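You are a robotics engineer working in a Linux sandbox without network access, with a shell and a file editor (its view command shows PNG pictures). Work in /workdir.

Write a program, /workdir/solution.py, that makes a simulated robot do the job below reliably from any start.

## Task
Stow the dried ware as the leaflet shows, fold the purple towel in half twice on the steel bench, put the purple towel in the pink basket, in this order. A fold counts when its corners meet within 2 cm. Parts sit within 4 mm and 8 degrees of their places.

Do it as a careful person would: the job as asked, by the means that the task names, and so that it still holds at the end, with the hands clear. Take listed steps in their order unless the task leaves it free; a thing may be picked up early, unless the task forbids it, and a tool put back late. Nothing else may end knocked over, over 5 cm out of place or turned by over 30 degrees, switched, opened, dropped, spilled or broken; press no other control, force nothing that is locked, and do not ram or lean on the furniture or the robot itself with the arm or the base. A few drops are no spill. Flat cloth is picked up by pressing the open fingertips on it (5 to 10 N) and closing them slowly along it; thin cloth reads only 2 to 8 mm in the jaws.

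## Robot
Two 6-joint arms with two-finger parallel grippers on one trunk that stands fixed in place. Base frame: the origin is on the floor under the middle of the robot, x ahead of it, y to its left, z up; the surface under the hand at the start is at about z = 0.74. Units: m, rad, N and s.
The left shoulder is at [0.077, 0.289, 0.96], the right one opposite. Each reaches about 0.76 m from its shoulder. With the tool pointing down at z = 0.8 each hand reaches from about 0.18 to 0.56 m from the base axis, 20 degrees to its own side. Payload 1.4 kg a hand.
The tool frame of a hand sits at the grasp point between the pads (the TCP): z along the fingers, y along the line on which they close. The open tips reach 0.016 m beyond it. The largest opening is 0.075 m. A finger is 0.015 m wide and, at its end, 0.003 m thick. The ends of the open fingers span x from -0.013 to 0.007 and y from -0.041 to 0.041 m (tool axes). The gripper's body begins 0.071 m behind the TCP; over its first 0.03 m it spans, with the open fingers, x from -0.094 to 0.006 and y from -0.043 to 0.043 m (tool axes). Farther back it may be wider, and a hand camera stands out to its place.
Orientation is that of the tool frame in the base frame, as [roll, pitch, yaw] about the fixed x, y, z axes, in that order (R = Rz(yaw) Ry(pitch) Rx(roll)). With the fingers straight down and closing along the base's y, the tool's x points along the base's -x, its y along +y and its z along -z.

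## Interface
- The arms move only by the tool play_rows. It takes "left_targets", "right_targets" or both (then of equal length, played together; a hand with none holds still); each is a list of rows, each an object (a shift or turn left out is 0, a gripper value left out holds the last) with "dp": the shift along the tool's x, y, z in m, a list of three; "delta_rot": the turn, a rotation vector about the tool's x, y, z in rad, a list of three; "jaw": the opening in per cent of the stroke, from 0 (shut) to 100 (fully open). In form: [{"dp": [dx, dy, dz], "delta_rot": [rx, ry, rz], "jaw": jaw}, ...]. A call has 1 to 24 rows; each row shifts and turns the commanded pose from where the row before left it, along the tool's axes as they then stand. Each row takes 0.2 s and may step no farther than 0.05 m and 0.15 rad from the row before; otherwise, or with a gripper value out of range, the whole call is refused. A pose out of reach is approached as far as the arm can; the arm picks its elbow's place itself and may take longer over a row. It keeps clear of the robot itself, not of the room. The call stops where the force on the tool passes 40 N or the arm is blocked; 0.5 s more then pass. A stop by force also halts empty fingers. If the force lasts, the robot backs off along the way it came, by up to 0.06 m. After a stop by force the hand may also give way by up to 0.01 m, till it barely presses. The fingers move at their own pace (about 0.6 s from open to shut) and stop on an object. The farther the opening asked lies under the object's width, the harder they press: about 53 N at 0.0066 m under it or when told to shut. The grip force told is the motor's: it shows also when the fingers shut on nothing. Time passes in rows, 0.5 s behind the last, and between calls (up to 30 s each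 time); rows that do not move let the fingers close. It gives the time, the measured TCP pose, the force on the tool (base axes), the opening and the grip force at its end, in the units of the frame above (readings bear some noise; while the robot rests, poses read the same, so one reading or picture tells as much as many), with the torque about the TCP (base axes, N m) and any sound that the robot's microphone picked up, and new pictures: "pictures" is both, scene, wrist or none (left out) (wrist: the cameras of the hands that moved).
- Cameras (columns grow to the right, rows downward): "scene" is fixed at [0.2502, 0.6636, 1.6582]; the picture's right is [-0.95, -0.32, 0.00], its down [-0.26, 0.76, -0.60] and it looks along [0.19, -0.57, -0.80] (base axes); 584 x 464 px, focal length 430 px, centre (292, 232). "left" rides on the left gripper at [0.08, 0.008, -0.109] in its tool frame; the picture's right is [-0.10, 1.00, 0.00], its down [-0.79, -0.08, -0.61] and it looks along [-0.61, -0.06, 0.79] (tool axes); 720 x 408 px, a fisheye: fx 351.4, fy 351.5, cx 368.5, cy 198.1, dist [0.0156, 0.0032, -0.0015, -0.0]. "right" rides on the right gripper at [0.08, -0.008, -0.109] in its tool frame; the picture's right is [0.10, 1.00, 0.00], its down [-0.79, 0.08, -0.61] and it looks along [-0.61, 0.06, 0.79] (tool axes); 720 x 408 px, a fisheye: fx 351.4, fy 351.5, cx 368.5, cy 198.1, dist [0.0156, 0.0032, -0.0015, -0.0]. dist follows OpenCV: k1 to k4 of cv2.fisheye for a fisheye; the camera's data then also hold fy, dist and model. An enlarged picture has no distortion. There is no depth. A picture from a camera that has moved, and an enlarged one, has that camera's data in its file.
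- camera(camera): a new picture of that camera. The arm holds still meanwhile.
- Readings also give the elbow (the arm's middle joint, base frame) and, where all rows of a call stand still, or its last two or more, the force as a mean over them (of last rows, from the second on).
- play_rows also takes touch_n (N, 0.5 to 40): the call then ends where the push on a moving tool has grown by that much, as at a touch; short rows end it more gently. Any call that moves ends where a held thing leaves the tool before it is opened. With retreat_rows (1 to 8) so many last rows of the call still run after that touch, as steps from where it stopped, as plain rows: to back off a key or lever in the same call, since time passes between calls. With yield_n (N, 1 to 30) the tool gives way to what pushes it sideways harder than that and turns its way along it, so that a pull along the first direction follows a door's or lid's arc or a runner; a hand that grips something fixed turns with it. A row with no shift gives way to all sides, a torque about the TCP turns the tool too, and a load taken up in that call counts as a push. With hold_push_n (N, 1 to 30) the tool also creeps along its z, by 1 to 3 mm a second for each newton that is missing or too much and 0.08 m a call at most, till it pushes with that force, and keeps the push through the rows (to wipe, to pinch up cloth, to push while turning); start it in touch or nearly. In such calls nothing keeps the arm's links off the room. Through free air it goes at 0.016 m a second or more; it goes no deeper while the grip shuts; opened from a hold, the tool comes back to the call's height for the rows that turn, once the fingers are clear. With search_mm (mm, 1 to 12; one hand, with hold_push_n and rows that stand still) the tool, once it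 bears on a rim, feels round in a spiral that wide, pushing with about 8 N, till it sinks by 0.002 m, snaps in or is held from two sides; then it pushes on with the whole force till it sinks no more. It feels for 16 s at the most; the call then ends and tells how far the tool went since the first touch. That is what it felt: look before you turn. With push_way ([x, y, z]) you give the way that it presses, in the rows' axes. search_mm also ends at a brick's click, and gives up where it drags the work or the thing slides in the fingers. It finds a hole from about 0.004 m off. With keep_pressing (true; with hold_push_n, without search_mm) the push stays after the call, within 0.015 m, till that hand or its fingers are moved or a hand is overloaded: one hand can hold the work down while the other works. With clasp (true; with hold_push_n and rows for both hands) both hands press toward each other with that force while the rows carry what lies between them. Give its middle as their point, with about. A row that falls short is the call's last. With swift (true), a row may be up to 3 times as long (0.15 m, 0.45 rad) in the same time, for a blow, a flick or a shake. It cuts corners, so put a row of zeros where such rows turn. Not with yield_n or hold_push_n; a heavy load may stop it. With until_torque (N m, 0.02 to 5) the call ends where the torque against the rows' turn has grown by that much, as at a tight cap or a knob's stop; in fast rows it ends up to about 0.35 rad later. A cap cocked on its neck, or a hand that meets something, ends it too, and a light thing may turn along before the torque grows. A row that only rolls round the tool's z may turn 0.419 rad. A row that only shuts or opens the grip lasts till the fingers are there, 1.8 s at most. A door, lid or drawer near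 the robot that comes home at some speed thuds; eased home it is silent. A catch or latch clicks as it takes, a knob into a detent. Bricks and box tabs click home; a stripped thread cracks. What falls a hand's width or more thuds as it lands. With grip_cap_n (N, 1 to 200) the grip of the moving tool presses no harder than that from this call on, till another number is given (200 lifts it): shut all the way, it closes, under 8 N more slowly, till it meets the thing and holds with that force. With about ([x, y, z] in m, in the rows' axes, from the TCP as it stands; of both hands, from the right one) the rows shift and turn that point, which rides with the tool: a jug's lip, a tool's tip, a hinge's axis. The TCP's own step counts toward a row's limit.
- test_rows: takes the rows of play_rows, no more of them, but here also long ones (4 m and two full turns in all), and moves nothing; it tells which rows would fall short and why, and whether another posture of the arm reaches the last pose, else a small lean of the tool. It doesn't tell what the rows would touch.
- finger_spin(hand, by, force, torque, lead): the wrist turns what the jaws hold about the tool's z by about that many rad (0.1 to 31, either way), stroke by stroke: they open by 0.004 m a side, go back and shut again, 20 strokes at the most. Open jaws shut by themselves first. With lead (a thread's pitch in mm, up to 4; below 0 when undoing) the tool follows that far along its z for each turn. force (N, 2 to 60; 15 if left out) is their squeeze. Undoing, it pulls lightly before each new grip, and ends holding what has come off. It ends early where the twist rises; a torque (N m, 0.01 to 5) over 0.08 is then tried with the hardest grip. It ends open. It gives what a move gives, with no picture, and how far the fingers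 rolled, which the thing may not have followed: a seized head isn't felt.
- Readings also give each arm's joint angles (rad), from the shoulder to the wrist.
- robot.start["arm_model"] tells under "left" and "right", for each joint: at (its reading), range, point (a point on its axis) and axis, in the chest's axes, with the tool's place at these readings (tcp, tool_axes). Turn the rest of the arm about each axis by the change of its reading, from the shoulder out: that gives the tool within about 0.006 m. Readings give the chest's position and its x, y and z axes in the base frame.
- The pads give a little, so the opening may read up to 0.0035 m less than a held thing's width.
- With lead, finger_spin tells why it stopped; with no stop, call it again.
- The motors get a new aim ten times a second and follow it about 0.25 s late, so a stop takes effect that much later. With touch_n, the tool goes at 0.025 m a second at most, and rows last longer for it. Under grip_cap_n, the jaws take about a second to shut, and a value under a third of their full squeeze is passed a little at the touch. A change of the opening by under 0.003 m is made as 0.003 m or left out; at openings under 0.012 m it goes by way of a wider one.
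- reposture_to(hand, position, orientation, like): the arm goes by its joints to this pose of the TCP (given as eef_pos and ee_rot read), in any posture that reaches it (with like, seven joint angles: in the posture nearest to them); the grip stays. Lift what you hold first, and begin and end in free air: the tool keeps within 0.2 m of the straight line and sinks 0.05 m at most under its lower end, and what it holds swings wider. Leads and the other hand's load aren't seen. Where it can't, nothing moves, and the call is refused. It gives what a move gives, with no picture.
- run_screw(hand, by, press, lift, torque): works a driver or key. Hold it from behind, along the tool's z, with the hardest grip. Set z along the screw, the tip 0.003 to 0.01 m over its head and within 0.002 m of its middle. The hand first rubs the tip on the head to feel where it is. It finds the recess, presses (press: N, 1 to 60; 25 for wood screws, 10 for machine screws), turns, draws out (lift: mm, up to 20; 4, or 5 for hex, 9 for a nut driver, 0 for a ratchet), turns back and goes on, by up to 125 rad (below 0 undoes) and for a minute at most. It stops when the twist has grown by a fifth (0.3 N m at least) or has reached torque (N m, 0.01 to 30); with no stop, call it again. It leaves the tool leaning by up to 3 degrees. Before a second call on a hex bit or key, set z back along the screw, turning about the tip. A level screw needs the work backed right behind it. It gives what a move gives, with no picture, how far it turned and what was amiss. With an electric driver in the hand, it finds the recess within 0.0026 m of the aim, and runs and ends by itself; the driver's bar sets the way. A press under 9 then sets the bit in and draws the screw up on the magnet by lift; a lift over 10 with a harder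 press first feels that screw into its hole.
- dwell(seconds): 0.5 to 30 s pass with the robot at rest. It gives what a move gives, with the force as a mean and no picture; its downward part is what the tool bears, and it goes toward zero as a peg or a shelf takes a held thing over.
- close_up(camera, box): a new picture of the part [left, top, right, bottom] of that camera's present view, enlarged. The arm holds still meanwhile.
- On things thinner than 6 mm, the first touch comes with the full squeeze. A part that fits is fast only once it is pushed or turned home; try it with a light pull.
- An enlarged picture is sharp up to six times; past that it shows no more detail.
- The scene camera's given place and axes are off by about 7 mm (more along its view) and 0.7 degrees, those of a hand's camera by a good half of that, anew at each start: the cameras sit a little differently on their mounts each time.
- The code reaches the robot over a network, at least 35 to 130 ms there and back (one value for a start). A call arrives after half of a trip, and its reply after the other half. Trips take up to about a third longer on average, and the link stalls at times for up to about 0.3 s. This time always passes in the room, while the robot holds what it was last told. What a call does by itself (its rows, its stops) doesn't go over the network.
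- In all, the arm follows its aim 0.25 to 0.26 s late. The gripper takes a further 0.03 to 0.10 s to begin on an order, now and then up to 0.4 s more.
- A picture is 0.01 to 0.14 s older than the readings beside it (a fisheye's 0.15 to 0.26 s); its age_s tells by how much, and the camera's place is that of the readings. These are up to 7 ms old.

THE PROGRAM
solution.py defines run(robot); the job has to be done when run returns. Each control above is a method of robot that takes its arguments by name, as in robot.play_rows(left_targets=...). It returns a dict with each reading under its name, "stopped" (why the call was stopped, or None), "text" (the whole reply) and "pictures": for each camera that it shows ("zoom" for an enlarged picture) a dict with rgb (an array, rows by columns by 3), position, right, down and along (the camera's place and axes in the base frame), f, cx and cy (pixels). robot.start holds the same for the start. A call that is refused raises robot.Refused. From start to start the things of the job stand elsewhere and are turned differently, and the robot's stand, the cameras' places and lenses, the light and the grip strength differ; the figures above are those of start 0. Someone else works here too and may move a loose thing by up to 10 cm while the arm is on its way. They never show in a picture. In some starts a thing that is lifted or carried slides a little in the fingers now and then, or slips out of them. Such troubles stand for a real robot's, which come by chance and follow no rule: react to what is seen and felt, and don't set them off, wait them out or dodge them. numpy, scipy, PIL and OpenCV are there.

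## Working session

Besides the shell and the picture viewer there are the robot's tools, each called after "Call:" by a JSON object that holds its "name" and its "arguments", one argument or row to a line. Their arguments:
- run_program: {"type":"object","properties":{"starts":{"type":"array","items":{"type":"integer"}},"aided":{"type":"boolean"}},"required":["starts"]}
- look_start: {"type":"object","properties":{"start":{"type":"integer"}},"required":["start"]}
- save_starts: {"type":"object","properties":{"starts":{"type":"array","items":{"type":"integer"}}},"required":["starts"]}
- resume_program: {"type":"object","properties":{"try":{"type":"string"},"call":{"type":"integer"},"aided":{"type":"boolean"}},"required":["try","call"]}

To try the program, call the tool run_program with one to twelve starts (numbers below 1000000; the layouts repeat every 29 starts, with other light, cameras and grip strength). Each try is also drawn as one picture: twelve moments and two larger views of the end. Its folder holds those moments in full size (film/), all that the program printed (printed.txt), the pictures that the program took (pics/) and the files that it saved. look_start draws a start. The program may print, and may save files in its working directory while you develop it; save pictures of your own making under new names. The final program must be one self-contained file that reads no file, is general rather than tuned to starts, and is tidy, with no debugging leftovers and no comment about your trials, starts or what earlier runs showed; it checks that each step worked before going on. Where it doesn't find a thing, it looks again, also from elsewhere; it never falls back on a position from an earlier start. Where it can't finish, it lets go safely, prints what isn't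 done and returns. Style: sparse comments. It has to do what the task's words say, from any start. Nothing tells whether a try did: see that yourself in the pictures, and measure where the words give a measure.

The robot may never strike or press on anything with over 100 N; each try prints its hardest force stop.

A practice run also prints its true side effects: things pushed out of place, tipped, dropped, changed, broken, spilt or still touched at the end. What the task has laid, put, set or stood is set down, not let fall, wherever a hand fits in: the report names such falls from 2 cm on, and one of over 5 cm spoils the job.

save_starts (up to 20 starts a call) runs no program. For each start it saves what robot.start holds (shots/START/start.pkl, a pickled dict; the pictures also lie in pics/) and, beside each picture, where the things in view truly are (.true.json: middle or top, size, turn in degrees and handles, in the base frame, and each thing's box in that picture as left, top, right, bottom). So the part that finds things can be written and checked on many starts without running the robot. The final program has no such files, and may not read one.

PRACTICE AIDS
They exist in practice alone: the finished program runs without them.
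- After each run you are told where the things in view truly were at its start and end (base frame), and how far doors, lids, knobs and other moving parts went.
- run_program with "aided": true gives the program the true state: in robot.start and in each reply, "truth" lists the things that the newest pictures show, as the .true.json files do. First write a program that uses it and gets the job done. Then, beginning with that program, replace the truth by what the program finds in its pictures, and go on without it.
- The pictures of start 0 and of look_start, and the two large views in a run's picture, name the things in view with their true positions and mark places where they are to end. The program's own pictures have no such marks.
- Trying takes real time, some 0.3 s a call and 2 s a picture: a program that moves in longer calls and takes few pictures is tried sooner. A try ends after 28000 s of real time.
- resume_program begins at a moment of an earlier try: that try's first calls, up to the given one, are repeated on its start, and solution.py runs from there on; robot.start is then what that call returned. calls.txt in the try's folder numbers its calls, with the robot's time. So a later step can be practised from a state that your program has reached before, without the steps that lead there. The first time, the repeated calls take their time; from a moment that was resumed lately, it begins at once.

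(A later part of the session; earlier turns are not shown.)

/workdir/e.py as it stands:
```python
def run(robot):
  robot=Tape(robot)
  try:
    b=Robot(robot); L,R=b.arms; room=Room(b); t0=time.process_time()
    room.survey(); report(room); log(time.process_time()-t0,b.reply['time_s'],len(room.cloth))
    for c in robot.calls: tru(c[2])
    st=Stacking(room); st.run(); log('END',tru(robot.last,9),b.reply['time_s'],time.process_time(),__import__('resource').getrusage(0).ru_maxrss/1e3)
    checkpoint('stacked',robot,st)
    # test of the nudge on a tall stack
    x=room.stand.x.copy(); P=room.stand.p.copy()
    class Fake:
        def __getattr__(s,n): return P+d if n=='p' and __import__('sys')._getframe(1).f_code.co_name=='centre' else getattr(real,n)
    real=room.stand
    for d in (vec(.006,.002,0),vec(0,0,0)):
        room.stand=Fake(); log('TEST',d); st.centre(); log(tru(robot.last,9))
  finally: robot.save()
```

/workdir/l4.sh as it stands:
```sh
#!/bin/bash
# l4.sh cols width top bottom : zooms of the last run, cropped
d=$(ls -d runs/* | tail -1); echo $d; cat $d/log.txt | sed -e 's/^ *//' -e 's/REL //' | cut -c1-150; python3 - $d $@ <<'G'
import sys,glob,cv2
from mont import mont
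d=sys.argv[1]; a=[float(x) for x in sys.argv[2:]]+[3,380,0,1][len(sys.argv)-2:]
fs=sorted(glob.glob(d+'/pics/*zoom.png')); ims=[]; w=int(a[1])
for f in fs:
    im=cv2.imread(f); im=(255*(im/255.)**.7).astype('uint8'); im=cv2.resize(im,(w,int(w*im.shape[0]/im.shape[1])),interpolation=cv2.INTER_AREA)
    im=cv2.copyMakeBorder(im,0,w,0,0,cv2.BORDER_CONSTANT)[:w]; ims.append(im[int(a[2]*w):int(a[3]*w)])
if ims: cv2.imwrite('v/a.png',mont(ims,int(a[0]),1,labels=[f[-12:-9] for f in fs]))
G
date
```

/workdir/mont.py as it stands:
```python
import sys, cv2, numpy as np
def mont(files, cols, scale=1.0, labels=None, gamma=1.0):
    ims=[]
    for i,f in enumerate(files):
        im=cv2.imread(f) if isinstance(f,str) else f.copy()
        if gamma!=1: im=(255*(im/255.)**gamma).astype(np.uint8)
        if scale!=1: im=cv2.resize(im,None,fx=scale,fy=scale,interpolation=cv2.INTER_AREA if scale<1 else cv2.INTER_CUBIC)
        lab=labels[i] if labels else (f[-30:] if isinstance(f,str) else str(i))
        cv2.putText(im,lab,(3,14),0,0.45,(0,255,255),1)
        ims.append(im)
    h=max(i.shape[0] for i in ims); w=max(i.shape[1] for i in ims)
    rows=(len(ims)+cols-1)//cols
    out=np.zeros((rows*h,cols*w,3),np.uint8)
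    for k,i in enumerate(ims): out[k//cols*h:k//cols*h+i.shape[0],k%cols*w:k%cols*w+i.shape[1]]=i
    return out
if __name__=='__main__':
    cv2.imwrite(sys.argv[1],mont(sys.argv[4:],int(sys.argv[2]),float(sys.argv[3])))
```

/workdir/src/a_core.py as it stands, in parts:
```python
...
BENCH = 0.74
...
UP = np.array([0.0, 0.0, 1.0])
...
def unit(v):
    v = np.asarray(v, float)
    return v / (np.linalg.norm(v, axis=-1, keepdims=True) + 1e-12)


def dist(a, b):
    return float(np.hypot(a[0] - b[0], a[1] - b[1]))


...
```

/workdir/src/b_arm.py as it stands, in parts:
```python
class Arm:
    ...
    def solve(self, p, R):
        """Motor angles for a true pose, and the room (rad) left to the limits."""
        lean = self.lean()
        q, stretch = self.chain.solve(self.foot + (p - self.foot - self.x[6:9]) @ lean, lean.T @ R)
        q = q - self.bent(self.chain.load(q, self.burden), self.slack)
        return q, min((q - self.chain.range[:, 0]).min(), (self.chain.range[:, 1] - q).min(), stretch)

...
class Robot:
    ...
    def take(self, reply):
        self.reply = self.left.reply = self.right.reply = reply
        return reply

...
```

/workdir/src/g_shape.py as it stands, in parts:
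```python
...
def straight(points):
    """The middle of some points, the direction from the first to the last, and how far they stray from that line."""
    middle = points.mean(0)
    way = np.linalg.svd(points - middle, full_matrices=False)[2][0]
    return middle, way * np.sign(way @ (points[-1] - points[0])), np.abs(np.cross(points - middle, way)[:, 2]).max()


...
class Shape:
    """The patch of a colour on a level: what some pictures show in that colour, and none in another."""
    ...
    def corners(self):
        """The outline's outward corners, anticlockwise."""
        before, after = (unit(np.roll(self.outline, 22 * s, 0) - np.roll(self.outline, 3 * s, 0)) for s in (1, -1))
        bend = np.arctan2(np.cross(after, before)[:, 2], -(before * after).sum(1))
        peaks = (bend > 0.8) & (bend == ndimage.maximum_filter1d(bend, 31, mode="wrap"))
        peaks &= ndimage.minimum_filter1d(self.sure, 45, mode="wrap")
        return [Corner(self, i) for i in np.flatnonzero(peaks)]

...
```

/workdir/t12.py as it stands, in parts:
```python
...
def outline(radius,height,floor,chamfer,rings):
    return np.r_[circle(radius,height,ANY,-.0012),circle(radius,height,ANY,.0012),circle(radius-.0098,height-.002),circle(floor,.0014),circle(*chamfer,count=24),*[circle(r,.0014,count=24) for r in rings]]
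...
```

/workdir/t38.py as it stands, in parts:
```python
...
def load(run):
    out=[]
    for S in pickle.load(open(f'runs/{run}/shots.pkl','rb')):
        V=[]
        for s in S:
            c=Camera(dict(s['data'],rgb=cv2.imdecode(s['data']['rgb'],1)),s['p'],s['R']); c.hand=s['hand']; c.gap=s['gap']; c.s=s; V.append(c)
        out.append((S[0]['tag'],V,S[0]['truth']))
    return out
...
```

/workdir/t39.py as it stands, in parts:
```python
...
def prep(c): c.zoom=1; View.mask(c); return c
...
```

Call:
{"name": "resume_program", "arguments": {
  "try": "069_start127",
  "call": 136,
  "aided": true
}}

```text
start 127: the program ran to its end; ended at 310 s after 23 calls; force stops 0; side effects: ware towel is still touched; picture: runs/074_start127/film.png
truly, at the start (base frame, m): ware stand middle [0.645, -0.131, 0.881], turned -90.0 degrees; large nesting basin middle [0.472, -0.582, 0.773], turned -90.0 degrees; small nesting basin middle [0.315, -0.445, 0.77], turned -90.0 degrees; blue-rimmed rice bowl middle [0.4, 0.26, 0.771], turned -90.0 degrees; blue-rimmed rice bowl middle [0.289, 0.361, 0.771], turned -90.0 degrees; blue-rimmed rice bowl middle [0.289, 0.159, 0.771], turned -90.0 degrees; blue-rimmed rice bowl middle [0.511, 0.361, 0.771], turned -90.0 degrees; blue-rimmed rice bowl middle [0.511, 0.159, 0.771], turned -90.0 degrees; blue-rimmed rice bowl middle [0.29, -0.618, 0.771], turned -90.0 degrees; short ladle middle [0.629, -0.52, 0.753], turned -90.0 degrees; short ladle middle [0.685, -0.56, 0.753], turned 90.0 degrees; short ladle middle [0.741, -0.52, 0.753], turned -90.0 degrees; purple towel middle [0.362, -0.138, 0.755], its own corners [[0.415, -0.178, 0.741], [0.387, -0.082, 0.741], [0.278, -0.046, 0.742],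 [0.32, -0.294, 0.745]], 45% lying open; steel bench top [0.62, -0.33, 0.74], turned -90.0 degrees; ware basket top [0.674, 0.225, 0.744], turned -89.0 degrees; blue draining tray middle [0.4, 0.26, 0.745], turned -90.0 degrees
truly, at the end (base frame, m): ware stand middle [0.645, -0.13, 0.881], turned -90.0 degrees; large nesting basin middle [0.472, -0.582, 0.773], turned -90.0 degrees; small nesting basin middle [0.315, -0.445, 0.77], turned -90.0 degrees; blue-rimmed rice bowl middle [0.638, -0.004, 0.784], turned -114.0 degrees; blue-rimmed rice bowl middle [0.638, -0.004, 0.812], turned 156.0 degrees; blue-rimmed rice bowl middle [0.638, -0.004, 0.803], turned 44.0 degrees; blue-rimmed rice bowl middle [0.638, -0.004, 0.793], turned -159.0 degrees; blue-rimmed rice bowl middle [0.638, -0.004, 0.775], turned -23.0 degrees; blue-rimmed rice bowl middle [0.29, -0.618, 0.771], turned -90.0 degrees; short ladle middle [0.629, -0.52, 0.753], turned -90.0 degrees; short ladle middle [0.685, -0.56, 0.753], turned 90.0 degrees; short ladle middle [0.741, -0.52, 0.753], turned -90.0 degrees; purple towel middle [0.406, 0.057, 0.884], its own corners [[0.469, 0.088, 0.938], [0.465, 0.081, 0.944], [0.475, 0.063, 0.949], [0.442, 0.087, 0.907]], 14% lying open; steel bench top [0.62, -0.33, 0.74], turned -90.0 degrees; ware basket top [0.674, 0.225, 0.744], turned -89.0 degrees; blue draining tray middle [0.401, 0.251, 0.745], turned -90.0 degrees
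```

```bash
cd /workdir && ./l4.sh 2 600 0.1 .8
```

```text
runs/074_start127
{'zoom': 1} rim 0.10643236271648979
272.9 start 463 135 7 | 459 134 11 | 471 121 27 | 456 135 5 open 0.26 top 30 gap 0.0 0.0
B(-4 -1 4) C(8 -14 20) D(-7 0 -2) top 30 MAX 30
before A(45 29 7) B(41 28 11) C(53 15 27) D(38 29 5)
levered A(47 26 7) B(42 24 12) C(55 9 32) D(40 27 5)
helper [  0.6 -16.   16.2]
in [-0.5  8.8  6.1] [0.3 0.3 0.4]
under A(46 27 12) B(42 24 17) C(56 9 30) D(36 26 5)
shut A(48 26 23) B(44 19 34) C(56 6 38) D(26 22 5)
gap 6.2 [ 0.  -0.4 19.7]
B(-4 -6 6) C(5 -24 11) D(-27 0 -31) top 209 MAX 58
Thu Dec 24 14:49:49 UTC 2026
```

View /workdir/v/a.png

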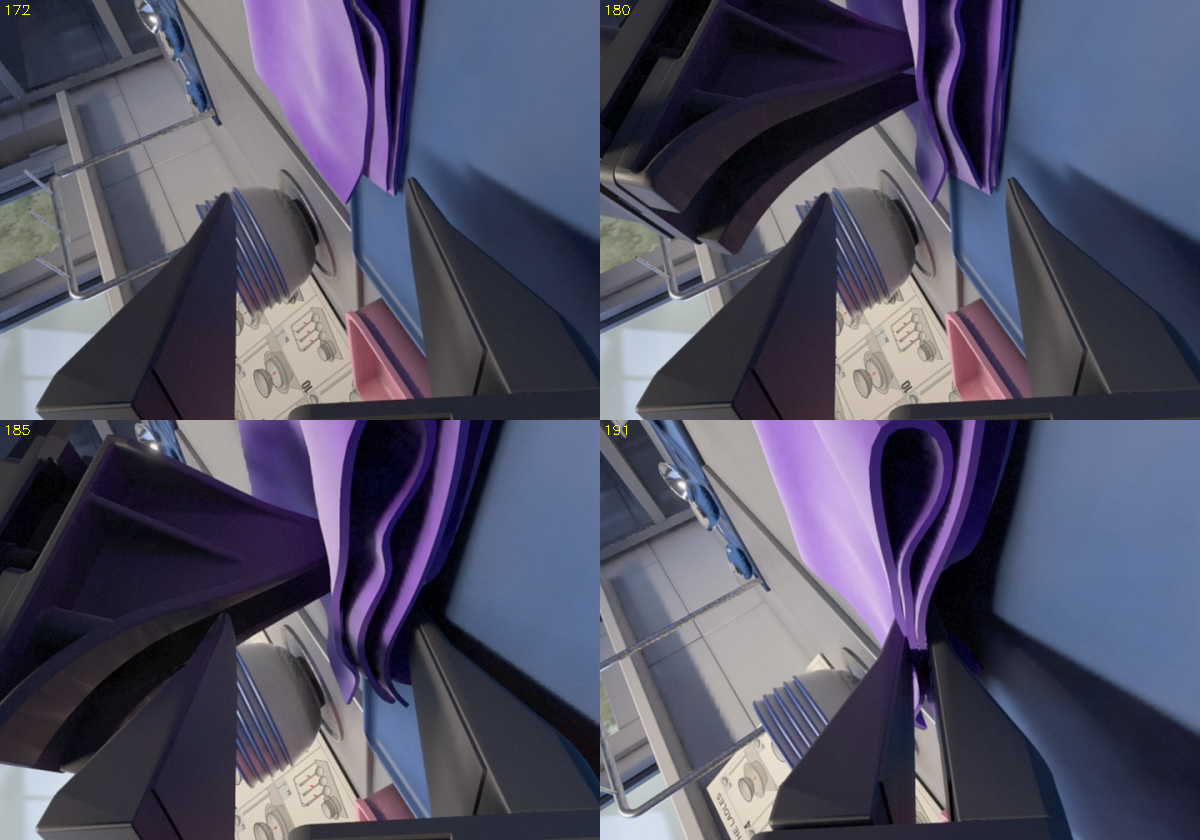

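```bash
cd /workdir && cat t38.py | head -30; cat t39.py | head -30
```

```text
from off import *
def load(run):
    out=[]
    for S in pickle.load(open(f'runs/{run}/shots.pkl','rb')):
        V=[]
        for s in S:
            c=Camera(dict(s['data'],rgb=cv2.imdecode(s['data']['rgb'],1)),s['p'],s['R']); c.hand=s['hand']; c.gap=s['gap']; c.s=s; V.append(c)
        out.append((S[0]['tag'],V,S[0]['truth']))
    return out
if __name__=='__main__':
  ims=[]
  for run,idx in (('066_start1',(4,6,8)),('066_start2',(4,)),('066_start0',(4,)),('066_start6',(6,))):
    L=load(run); print(run,[t[0][0] for t in L])
    for i in idx:
        tag,V,c=L[i]
        im=draw(V[0],c,r=1.5); ims.append(im[::-1,::-1].copy() if 0 else im)
  cv2.imwrite('v/a.png',mont(ims,2,1))
from t38 import *
def prep(c): c.zoom=1; View.mask(c); return c
if __name__=='__main__':
  for run in sorted(glob.glob('runs/066_*')):
    L=load(run[5:]); room=restore(run+'/room.ck',None); rim=max(t.p[1] for t in room.all_of(TRAY))-.155; print(run)
    seen=set()
    for tag,V,c in L:
        if tag=='corner' and len(V)==2 and c is not None and (k:=tuple(c[0].round(4))) not in seen:
            seen.add(k); V=[prep(v) for v in V]; low=c[np.argsort(c[:,2])[:2]]; low=low[np.argsort(-low[:,1])]; out=[]; P=[]
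            for v,t,z in zip(V,low,(.008,.003)):
                k=min(Shape([v],t,z=BENCH+z).corners(),key=lambda k:dist(k.p,t)); P.append(k.p)
                out.append('err %s doubt %.2f ang %.0f'%(((k.p-t)*1e3).round(0),k.doubt,k.angle))
            print('  over %.0f'%((low[0,1]-rim)*1e3),*out,'len %.0f'%(dist(*P)*1e3))
```

```bash
cd /workdir && cat > t42.py <<'E'
from t39 import *
for run in sorted(glob.glob('runs/069_*')):
    try: L=load(run[5:])
    except Exception: continue
    for tag,V,c in L:
        if tag=='corner' and c is not None and c[2,2]>.83 and V[0].p[1]>c[:,1].mean():
            v=prep(V[0]); t=c[1]; s=Shape([v],t); 
            if not s.corners(): continue
            k=min(s.corners(),key=lambda k:dist(k.p,t)); out=[]
            for a,b in ((50,230),(45,130),(40,90)):
                m,al,st=straight(s.outline.take(k.index-np.arange(a,b),0,mode='wrap')); n=np.cross(al,UP); ray=k.p-v.p
                p=v.p+ray*((m-v.p)@n)/(ray@n); out.append('%s s%.0f'%(((p-t)*1e3).round(0),st*1e3))
            print(run[-3:],'z %.0f'%((t[2]-.74)*1e3),((k.p-t)*1e3).round(0)[:2],'%.1f'%k.doubt,*out)
E
python3 t42.py
```

```text
116 z 16 [13. -8.] 0.3 [ 6. -3. -4.] s2 [ 7. -4. -6.] s2 [ 6. -3. -4.] s1
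116 z 9 [ 8. -3.] 0.5 [ 8. -3. -5.] s5 [ 12.  -5. -11.] s3 [ 18.  -9. -19.] s3
117 z 14 [10. -8.] 0.3 [ 4. -4. -3.] s2 [ 7. -6. -7.] s2 [ 10.  -8. -11.] s2
118 z 13 [12. -8.] 0.3 [ 4. -4. -1.] s2 [ 7. -5. -4.] s2 [ 9. -7. -7.] s2
119 z 15 [ 11. -10.] 0.2 [ 4. -5. -3.] s3 [ 6. -7. -5.] s2 [ 7. -7. -7.] s2
119 z 13 [11. -9.] 0.3 [ 5. -5. -2.] s3 [ 7. -7. -6.] s2 [ 11.  -9. -10.] s2
120 z 15 [  9. -11.] 0.3 [ 1. -6. -2.] s2 [ 4. -7. -6.] s2 [ 6. -8. -8.] s2
120 z 9 [ 4. -7.] 0.6 [ 2. -6. -4.] s4 [  6.  -9. -10.] s3 [ 11. -12. -16.] s2
121 z 16 [11. -9.] 0.5 [ 3. -4. -4.] s2 [ 4. -5. -6.] s2 [ 3. -4. -3.] s1
121 z 5 [ 3. -2.] 0.6 [ 5. -4. -5.] s5 [ 10.  -7. -11.] s4 [ 17. -11. -19.] s3
121 z 12 [10. -7.] 0.3 [ 5. -4. -3.] s3 [ 8. -6. -7.] s3 [ 12.  -8. -12.] s2
122 z 13 [11. -9.] 0.4 [ 4. -5. -2.] s3 [ 7. -7. -5.] s3 [ 11.  -9. -11.] s2
124 z 14 [12. -9.] 0.3 [ 4. -4. -1.] s3 [ 8. -6. -6.] s3 [ 12.  -9. -10.] s2
124 z 10 [ 9. -6.] 0.5 [ 5. -4. -3.] s4 [10. -6. -8.] s3 [ 15. -10. -15.] s2
124 z 12 [ 9. -6.] 0.4 [ 5. -4. -4.] s5 [ 10.  -7. -10.] s3 [ 15. -10. -17.] s3
124 z 11 [ 9. -7.] 0.5 [ 5. -5. -4.] s4 [ 9. -8. -9.] s3 [ 15. -11. -15.] s3
125 z 14 [ 11. -10.] 0.2 [ 3. -5. -1.] s2 [ 5. -6. -4.] s2 [ 6. -6. -5.] s2
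125 z 5 [ 2. -3.] 0.6 [ 4. -5. -4.] s6 [ 11.  -8. -13.] s3 [ 17. -12. -21.] s3
127 z 14 [ 5. -8.] 0.4 [ 2. -6. -7.] s2 [ 1. -6. -6.] s2 [-2. -4. -3.] s1
127 z 5 [ 3. -4.] 0.7 [ 3. -4. -1.] s4 [ 6. -6. -6.] s3 [ 12. -10. -14.] s2
```

```bash
cd /workdir && cat > t42.py <<'E'
from t39 import *
def tri(views,near):
    A,b=np.zeros((3,3)),np.zeros(3); ds=[]
    for v in views:
        k=min(Shape([v],near,z=BENCH+.01).corners(),key=lambda k:dist(k.p,near)); r=unit(k.p-v.p); M=np.eye(3)-np.outer(r,r); A+=M; b+=M@v.p; ds.append(k.doubt)
    return np.linalg.solve(A,b),np.round(ds,1)
for run in sorted(glob.glob('runs/069_*')):
    try: L=load(run[5:])
    except Exception: continue
    for i,(tag,V,c) in enumerate(L[:-1]):
        if tag=='corner' and c is not None and c[2,2]>.83 and V[0].p[1]>c[:,1].mean() and L[i+1][0]=='corner':
            vs=[prep(V[0]),prep(L[i+1][1][0])]
            try: (b,db),(a,da)=tri(vs,c[1]),tri(vs,c[0])
            except Exception as e: print(e); continue
            print(run[-3:],'z %.0f'%((c[1,2]-.74)*1e3),'B',((b-c[1])*1e3).round(0),db,'A',((a-c[0])*1e3).round(0),da,'len %.0f %.0f'%(1e3*np.linalg.norm(a-b),1e3*np.linalg.norm(c[0]-c[1])))
E
python3 t42.py
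```

```text
116 z 16 B [0. 1. 3.] [0.4 0.2] A [-3.  2.  2.] [0.3 0.2] len 272 272
116 z 9 B [-1.  2.  3.] [0.5 0.7] A [-2.  1.  2.] [0.2 0.2] len 273 272
117 z 14 B [ 1. -2. -0.] [0.3 0.4] A [ 1. -2.  3.] [0.5 0.3] len 271 271
118 z 13 B [-1. -2.  3.] [0.3 0.4] A [-1. -1.  3.] [0.3 0.3] len 271 271
119 z 15 B [-0. -3.  2.] [0.2 0.4] A [-1. -1.  4.] [0.4 0.3] len 270 271
119 z 13 B [ 1. -3.  1.] [0.3 0.5] A [-0. -1.  3.] [0.4 0.3] len 270 272
120 z 15 B [-3. -3.  3.] [0.3 0.4] A [-1. -2.  3.] [0.3 0.3] len 271 272
120 z 9 B [-3. -3.  2.] [0.6 1. ] A [-1. -1.  2.] [0.2 0.3] len 271 272
121 z 16 B [-1. -1.  1.] [0.4 0.4] A [-0. -1.  1.] [0.3 0.3] len 270 271
121 z 5 B [-5.  1.  2.] [0.6 1.2] A [0. 1. 0.] [0.1 0.2] len 273 273
121 z 12 B [-0. -1.  2.] [0.3 0.7] A [0. 0. 0.] [0.2 0.2] len 275 275
122 z 13 B [-1. -2.  4.] [0.3 0.4] A [-1.  0.  4.] [0.4 0.3] len 270 272
124 z 14 B [ 0. -2.  2.] [0.3 0.3] A [-86.  28.  21.] [0.4 3. ] len 260 273
124 z 10 B [ 0. -1.  1.] [0.5 0.7] A [-106.   71.   45.] [0.4 2.4] len 231 273
124 z 12 B [-2. -1.  1.] [0.4 0.6] A [-79. -28.   3.] [0.4 7.8] len 312 274
124 z 11 B [-0. -2.  1.] [0.5 0.6] A [-58. 140.  81.] [0.2 0.6] len 162 274
125 z 14 B [-0. -2.  2.] [0.2 0.3] A [ 1. -2.  2.] [0.3 0.4] len 271 271
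125 z 5 B [15. -9. -8.] [0.6 1. ] A [ 0. -2.  2.] [0.4 0.2] len 266 272
127 z 14 B [ 0. -4. -0.] [0.4 0.3] A [ 2. -3.  2.] [0.3 0.3] len 267 268
127 z 5 B [ 9. -6. -4.] [0.7 0.7] A [ 4. -3.  2.] [0.2 0.3] len 268 271
```

```bash
cd /workdir && cat > t43.py <<'E'
import pickle,sys,glob,numpy as np
np.set_printoptions(precision=1,suppress=True,linewidth=200)
for run in sorted(sum([glob.glob('runs/%s_*'%a) for a in sys.argv[1:]],[])):
    try: start,calls=pickle.load(open('%s/tape.pkl'%run,'rb'))
    except Exception: continue
    last=None; out=[]
    for i,(n,k,r) in enumerate(calls):
        T=[t for t in r.get('truth',[]) if 'tray' in t['name'] and t['centre'][1]>0.1]
        if T:
            p=np.array(T[0]['centre'][:2])*1e3
            if last is not None and abs(p-last[1]).max()>.9: out.append('%d-%d %s %s'%(last[0],i,p-last[1],{a:b for a,b in k.items() if a=='hold_push_n'}))
            last=i,p
    print(run[5:],last and last[0],len(calls),out)
E
python3 t43.py 069 067; grep -n "TRAY" src/c_sight.py; sed -n '/^class Thing/,/^class View/p' src/c_sight.py | head -70
```

```text
067_start100 50 51 []
067_start87 131 132 ['108-109 [ 0. -1.] {}', '111-112 [ 1. -8.] {}']
067_start88 203 204 ['121-122 [ 1. -5.] {}', '151-152 [ 0. -3.] {}']
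067_start89 151 152 ['108-109 [ 1. -9.] {}', '138-139 [-1.  0.] {}']
067_start90 171 175 []
067_start91 197 198 ['117-118 [ 1. -5.] {}', '149-150 [ 0. -2.] {}']
067_start92 29 31 []
067_start93 175 176 []
067_start95 199 200 ['146-147 [ 0. -1.] {}']
067_start96 142 147 ['93-94 [ 0. -2.] {}']
067_start98 153 154 ['89-90 [ 0. -1.] {}', '91-92 [ 0. -6.] {}', '92-93 [ 0. -1.] {}']
067_start99 156 163 ['97-98 [ 0. -6.] {}']
069_start116 233 240 ['123-124 [ 0. -1.] {}', '126-127 [ 1. -7.] {}']
069_start117 193 200 ['124-125 [ 1. -2.] {}', '127-128 [ 0. -5.] {}', '187-188 [ 0. -1.] {}']
069_start118 182 183 ['134-135 [ 1. -4.] {}', '137-138 [ 0. -4.] {}', '166-167 [ 0. -1.] {}']
069_start119 189 196 ['134-135 [ 1. -3.] {}', '137-138 [ 0. -5.] {}', '184-185 [ 0. -1.] {}']
069_start120 270 271 ['126-127 [ 1. -5.] {}', '129-130 [ 0. -4.] {}']
069_start121 183 190 ['130-131 [ 0. -1.] {}', '133-134 [ 1. -6.] {}', '178-179 [ 0. -1.] {}']
069_start122 161 168 ['110-111 [ 0. -5.] {}', '156-157 [ 1. -4.] {}']
069_start123 37 38 []
069_start124 140 141 []
069_start125 164 171 ['111-112 [ 0. -1.] {}', '114-115 [ 1. -7.] {}']
069_start127 180 187 ['112-113 [ 0. -1.] {}', '115-116 [ 1. -8.] {}', "157-158 [0. 1.] {'hold_push_n': 5}", '172-173 [ 0. -1.] {}']
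069_start129 50 51 []
66:    return Kind(name, outline, TRAY_FLOOR, ((radius + 0.001, height + 0.001), (0.75 * radius, height / 2), (floor, 0)), detail)
85:TRAY_FLOOR = BENCH + 0.004
86:BOWL = Kind("bowl", circle(0.0582, 0.0525, INTO_BLUE), TRAY_FLOOR, ((0.061, 0.053), (0.053, 0.03), (0.036, 0.008)),
104:LADLE = Kind("ladle", ladle_outline(0.012), TRAY_FLOOR, detail=ladle_outline(0.004), size=(0.037, 0.036))
105:TRAY = Kind("tray", oblong(0.33, 0.31, 0.006, 0.02, OUT_OF_BLUE, 0.005))
class Thing:
    """Something seen; x is its shift and turn, in a frame (pivot, axes), from where it was first taken to be."""

    def __init__(self, kind, p, R=None, spread=ROUND, frame=None):
        self.kind, self.outline, self.landmark = kind, kind.outline, True
        self.base = np.asarray(p, float), np.eye(3) if R is None else R
        self.origin, self.axes = frame or (self.base[0], np.eye(3))
        self.x, self.mean, self.spread = np.zeros(6), np.zeros(6), spread

    @property
    def pivot(self):
        return self.origin + self.axes @ self.x[:3]

    @property
    def p(self):
        return self.pivot + turn(self.axes @ self.x[3:]) @ (self.base[0] - self.origin)

    @property
    def R(self):
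        return turn(self.axes @ self.x[3:]) @ self.base[1]

    @property
    def tilt(self):
        return np.degrees(np.arccos(min(self.R[2, 2], 1)))

    @property
    def twists(self):
        return twists(self.pivot, self.axes)

    def point(self, *local):
        return self.p + self.R @ vec(*local)


def purple(rgb):
    r, g, b = np.moveaxis(cv2.GaussianBlur(rgb, (0, 0), 1).astype(np.float32) + 4, -1, 0)
    return cv2.morphologyEx(((r > 1.2 * g) & (b > 1.5 * g) & (b > 1.1 * r)).astype(np.uint8), cv2.MORPH_OPEN, np.ones((3, 3))) > 0


def grid(*ranges):
    """All mixes of up to six ranges (half width, step) as rows of shift and turn."""
    axes = [np.arange(-round(r[0] / r[1]), round(r[0] / r[1]) + 1) * r[1] if r else [0.0] for r in ranges]
    return np.stack(np.meshgrid(*axes, *[[0.0]] * (6 - len(axes)), indexing="ij"), -1).reshape(-1, 6)


def twists(p, R=np.eye(3)):
    """Velocity at the origin and spin for shifts along, and turns about, the axes R at p."""
    return np.block([[R, np.cross(p, R.T).T], [np.zeros((3, 3)), R]])


class View(Camera):
```

```bash
cd /workdir; ls; wc -l src/*.py; cat tune.py; cat mk.sh; cat m6.sh
```

```text
__pycache__
basin_cases.pkl
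basin_views.pkl
cal1.py
cal2.py
cal3.py
cal4.py
cals.pkl
crop.py
e.py
e1.py
e10.py
e2.py
e3.py
e4.py
e5.py
e5lib.py
e6.py
e6_R2.py
e7.py
e8.py
e9.py
ed.py
fin.py
kin.py
l2.sh
l3.sh
l4.sh
lad.py
ladle.npy
last.sh
m6.sh
mk.sh
mkroom.py
mont.py
off.py
old_g_towel.py
old_g_towel_066.py
old_g_towel_068.py
old_g_towel_R1.py
old_g_towel_arch.py
old_g_towel_arch2.py
old_g_towel_hook.py
pics
runs
shots
solution.py
src
start0
t1.py
t10.py
t11.py
t11b.py
t12.py
t13.py
t14.py
t15.py
t16.py
t17.py
t18.py
t19.py
t2.py
t2.sh
t20.py
t21.py
t22.py
t23.py
t24.py
t25.py
t26.py
t27.py
t28.py
t29.py
t3.py
t30.py
t31.py
t32.py
t33.py
t34.py
t35.py
t36.py
t37.py
t38.py
t39.py
t4.py
t40.py
t41.py
t42.py
t43.py
t5.py
t6.py
t7.py
t8.py
t9.py
tl.sh
tune.py
v
v009_0.pkl
v009_1.pkl
v009_21.pkl
v009_3.pkl
var
   177 src/a_core.py
   209 src/b_arm.py
   427 src/c_sight.py
   246 src/d_room.py
   135 src/dev.py
   424 src/e_ware.py
   334 src/f_ladles.py
    79 src/g_shape.py
   449 src/g_towel.py
    36 src/h_main.py
    55 src/x0.py
  2571 total
F=dict(zoom=0,tries=10,over=.011,x1=(.005,.005),y1=.0005,z1=.006,tip=10,arc=((-108,78,0),(-62,71,.42),(-25,50,.77),(-6.5,27,.94),(0,0,1)),margin=.014,roll=64,roll2=52,z=.0065,z2=.014,out=.009,out2=.003,al=.062,rest=.033,ze=.023,short=.007,dx=0,al3=.045,o2=(.008,.018),o3=(.014,.023),more=.004,hy=.02,hgap=.02,hpush=5)
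#!/bin/bash
# dev build: core + dev helpers + e.py
cat src/[a-h]_*.py src/dev.py ${1:-e.py} > solution.py; python3 -m py_compile solution.py
#!/bin/bash
# m6.sh 058_start1 'dict(zoom=1)'
cat tune.py > /tmp/e.py; echo "CK='$1'; X=dict($2)" >> /tmp/e.py; cat ${3:-e6.py} >> /tmp/e.py; ./mk.sh /tmp/e.py
```

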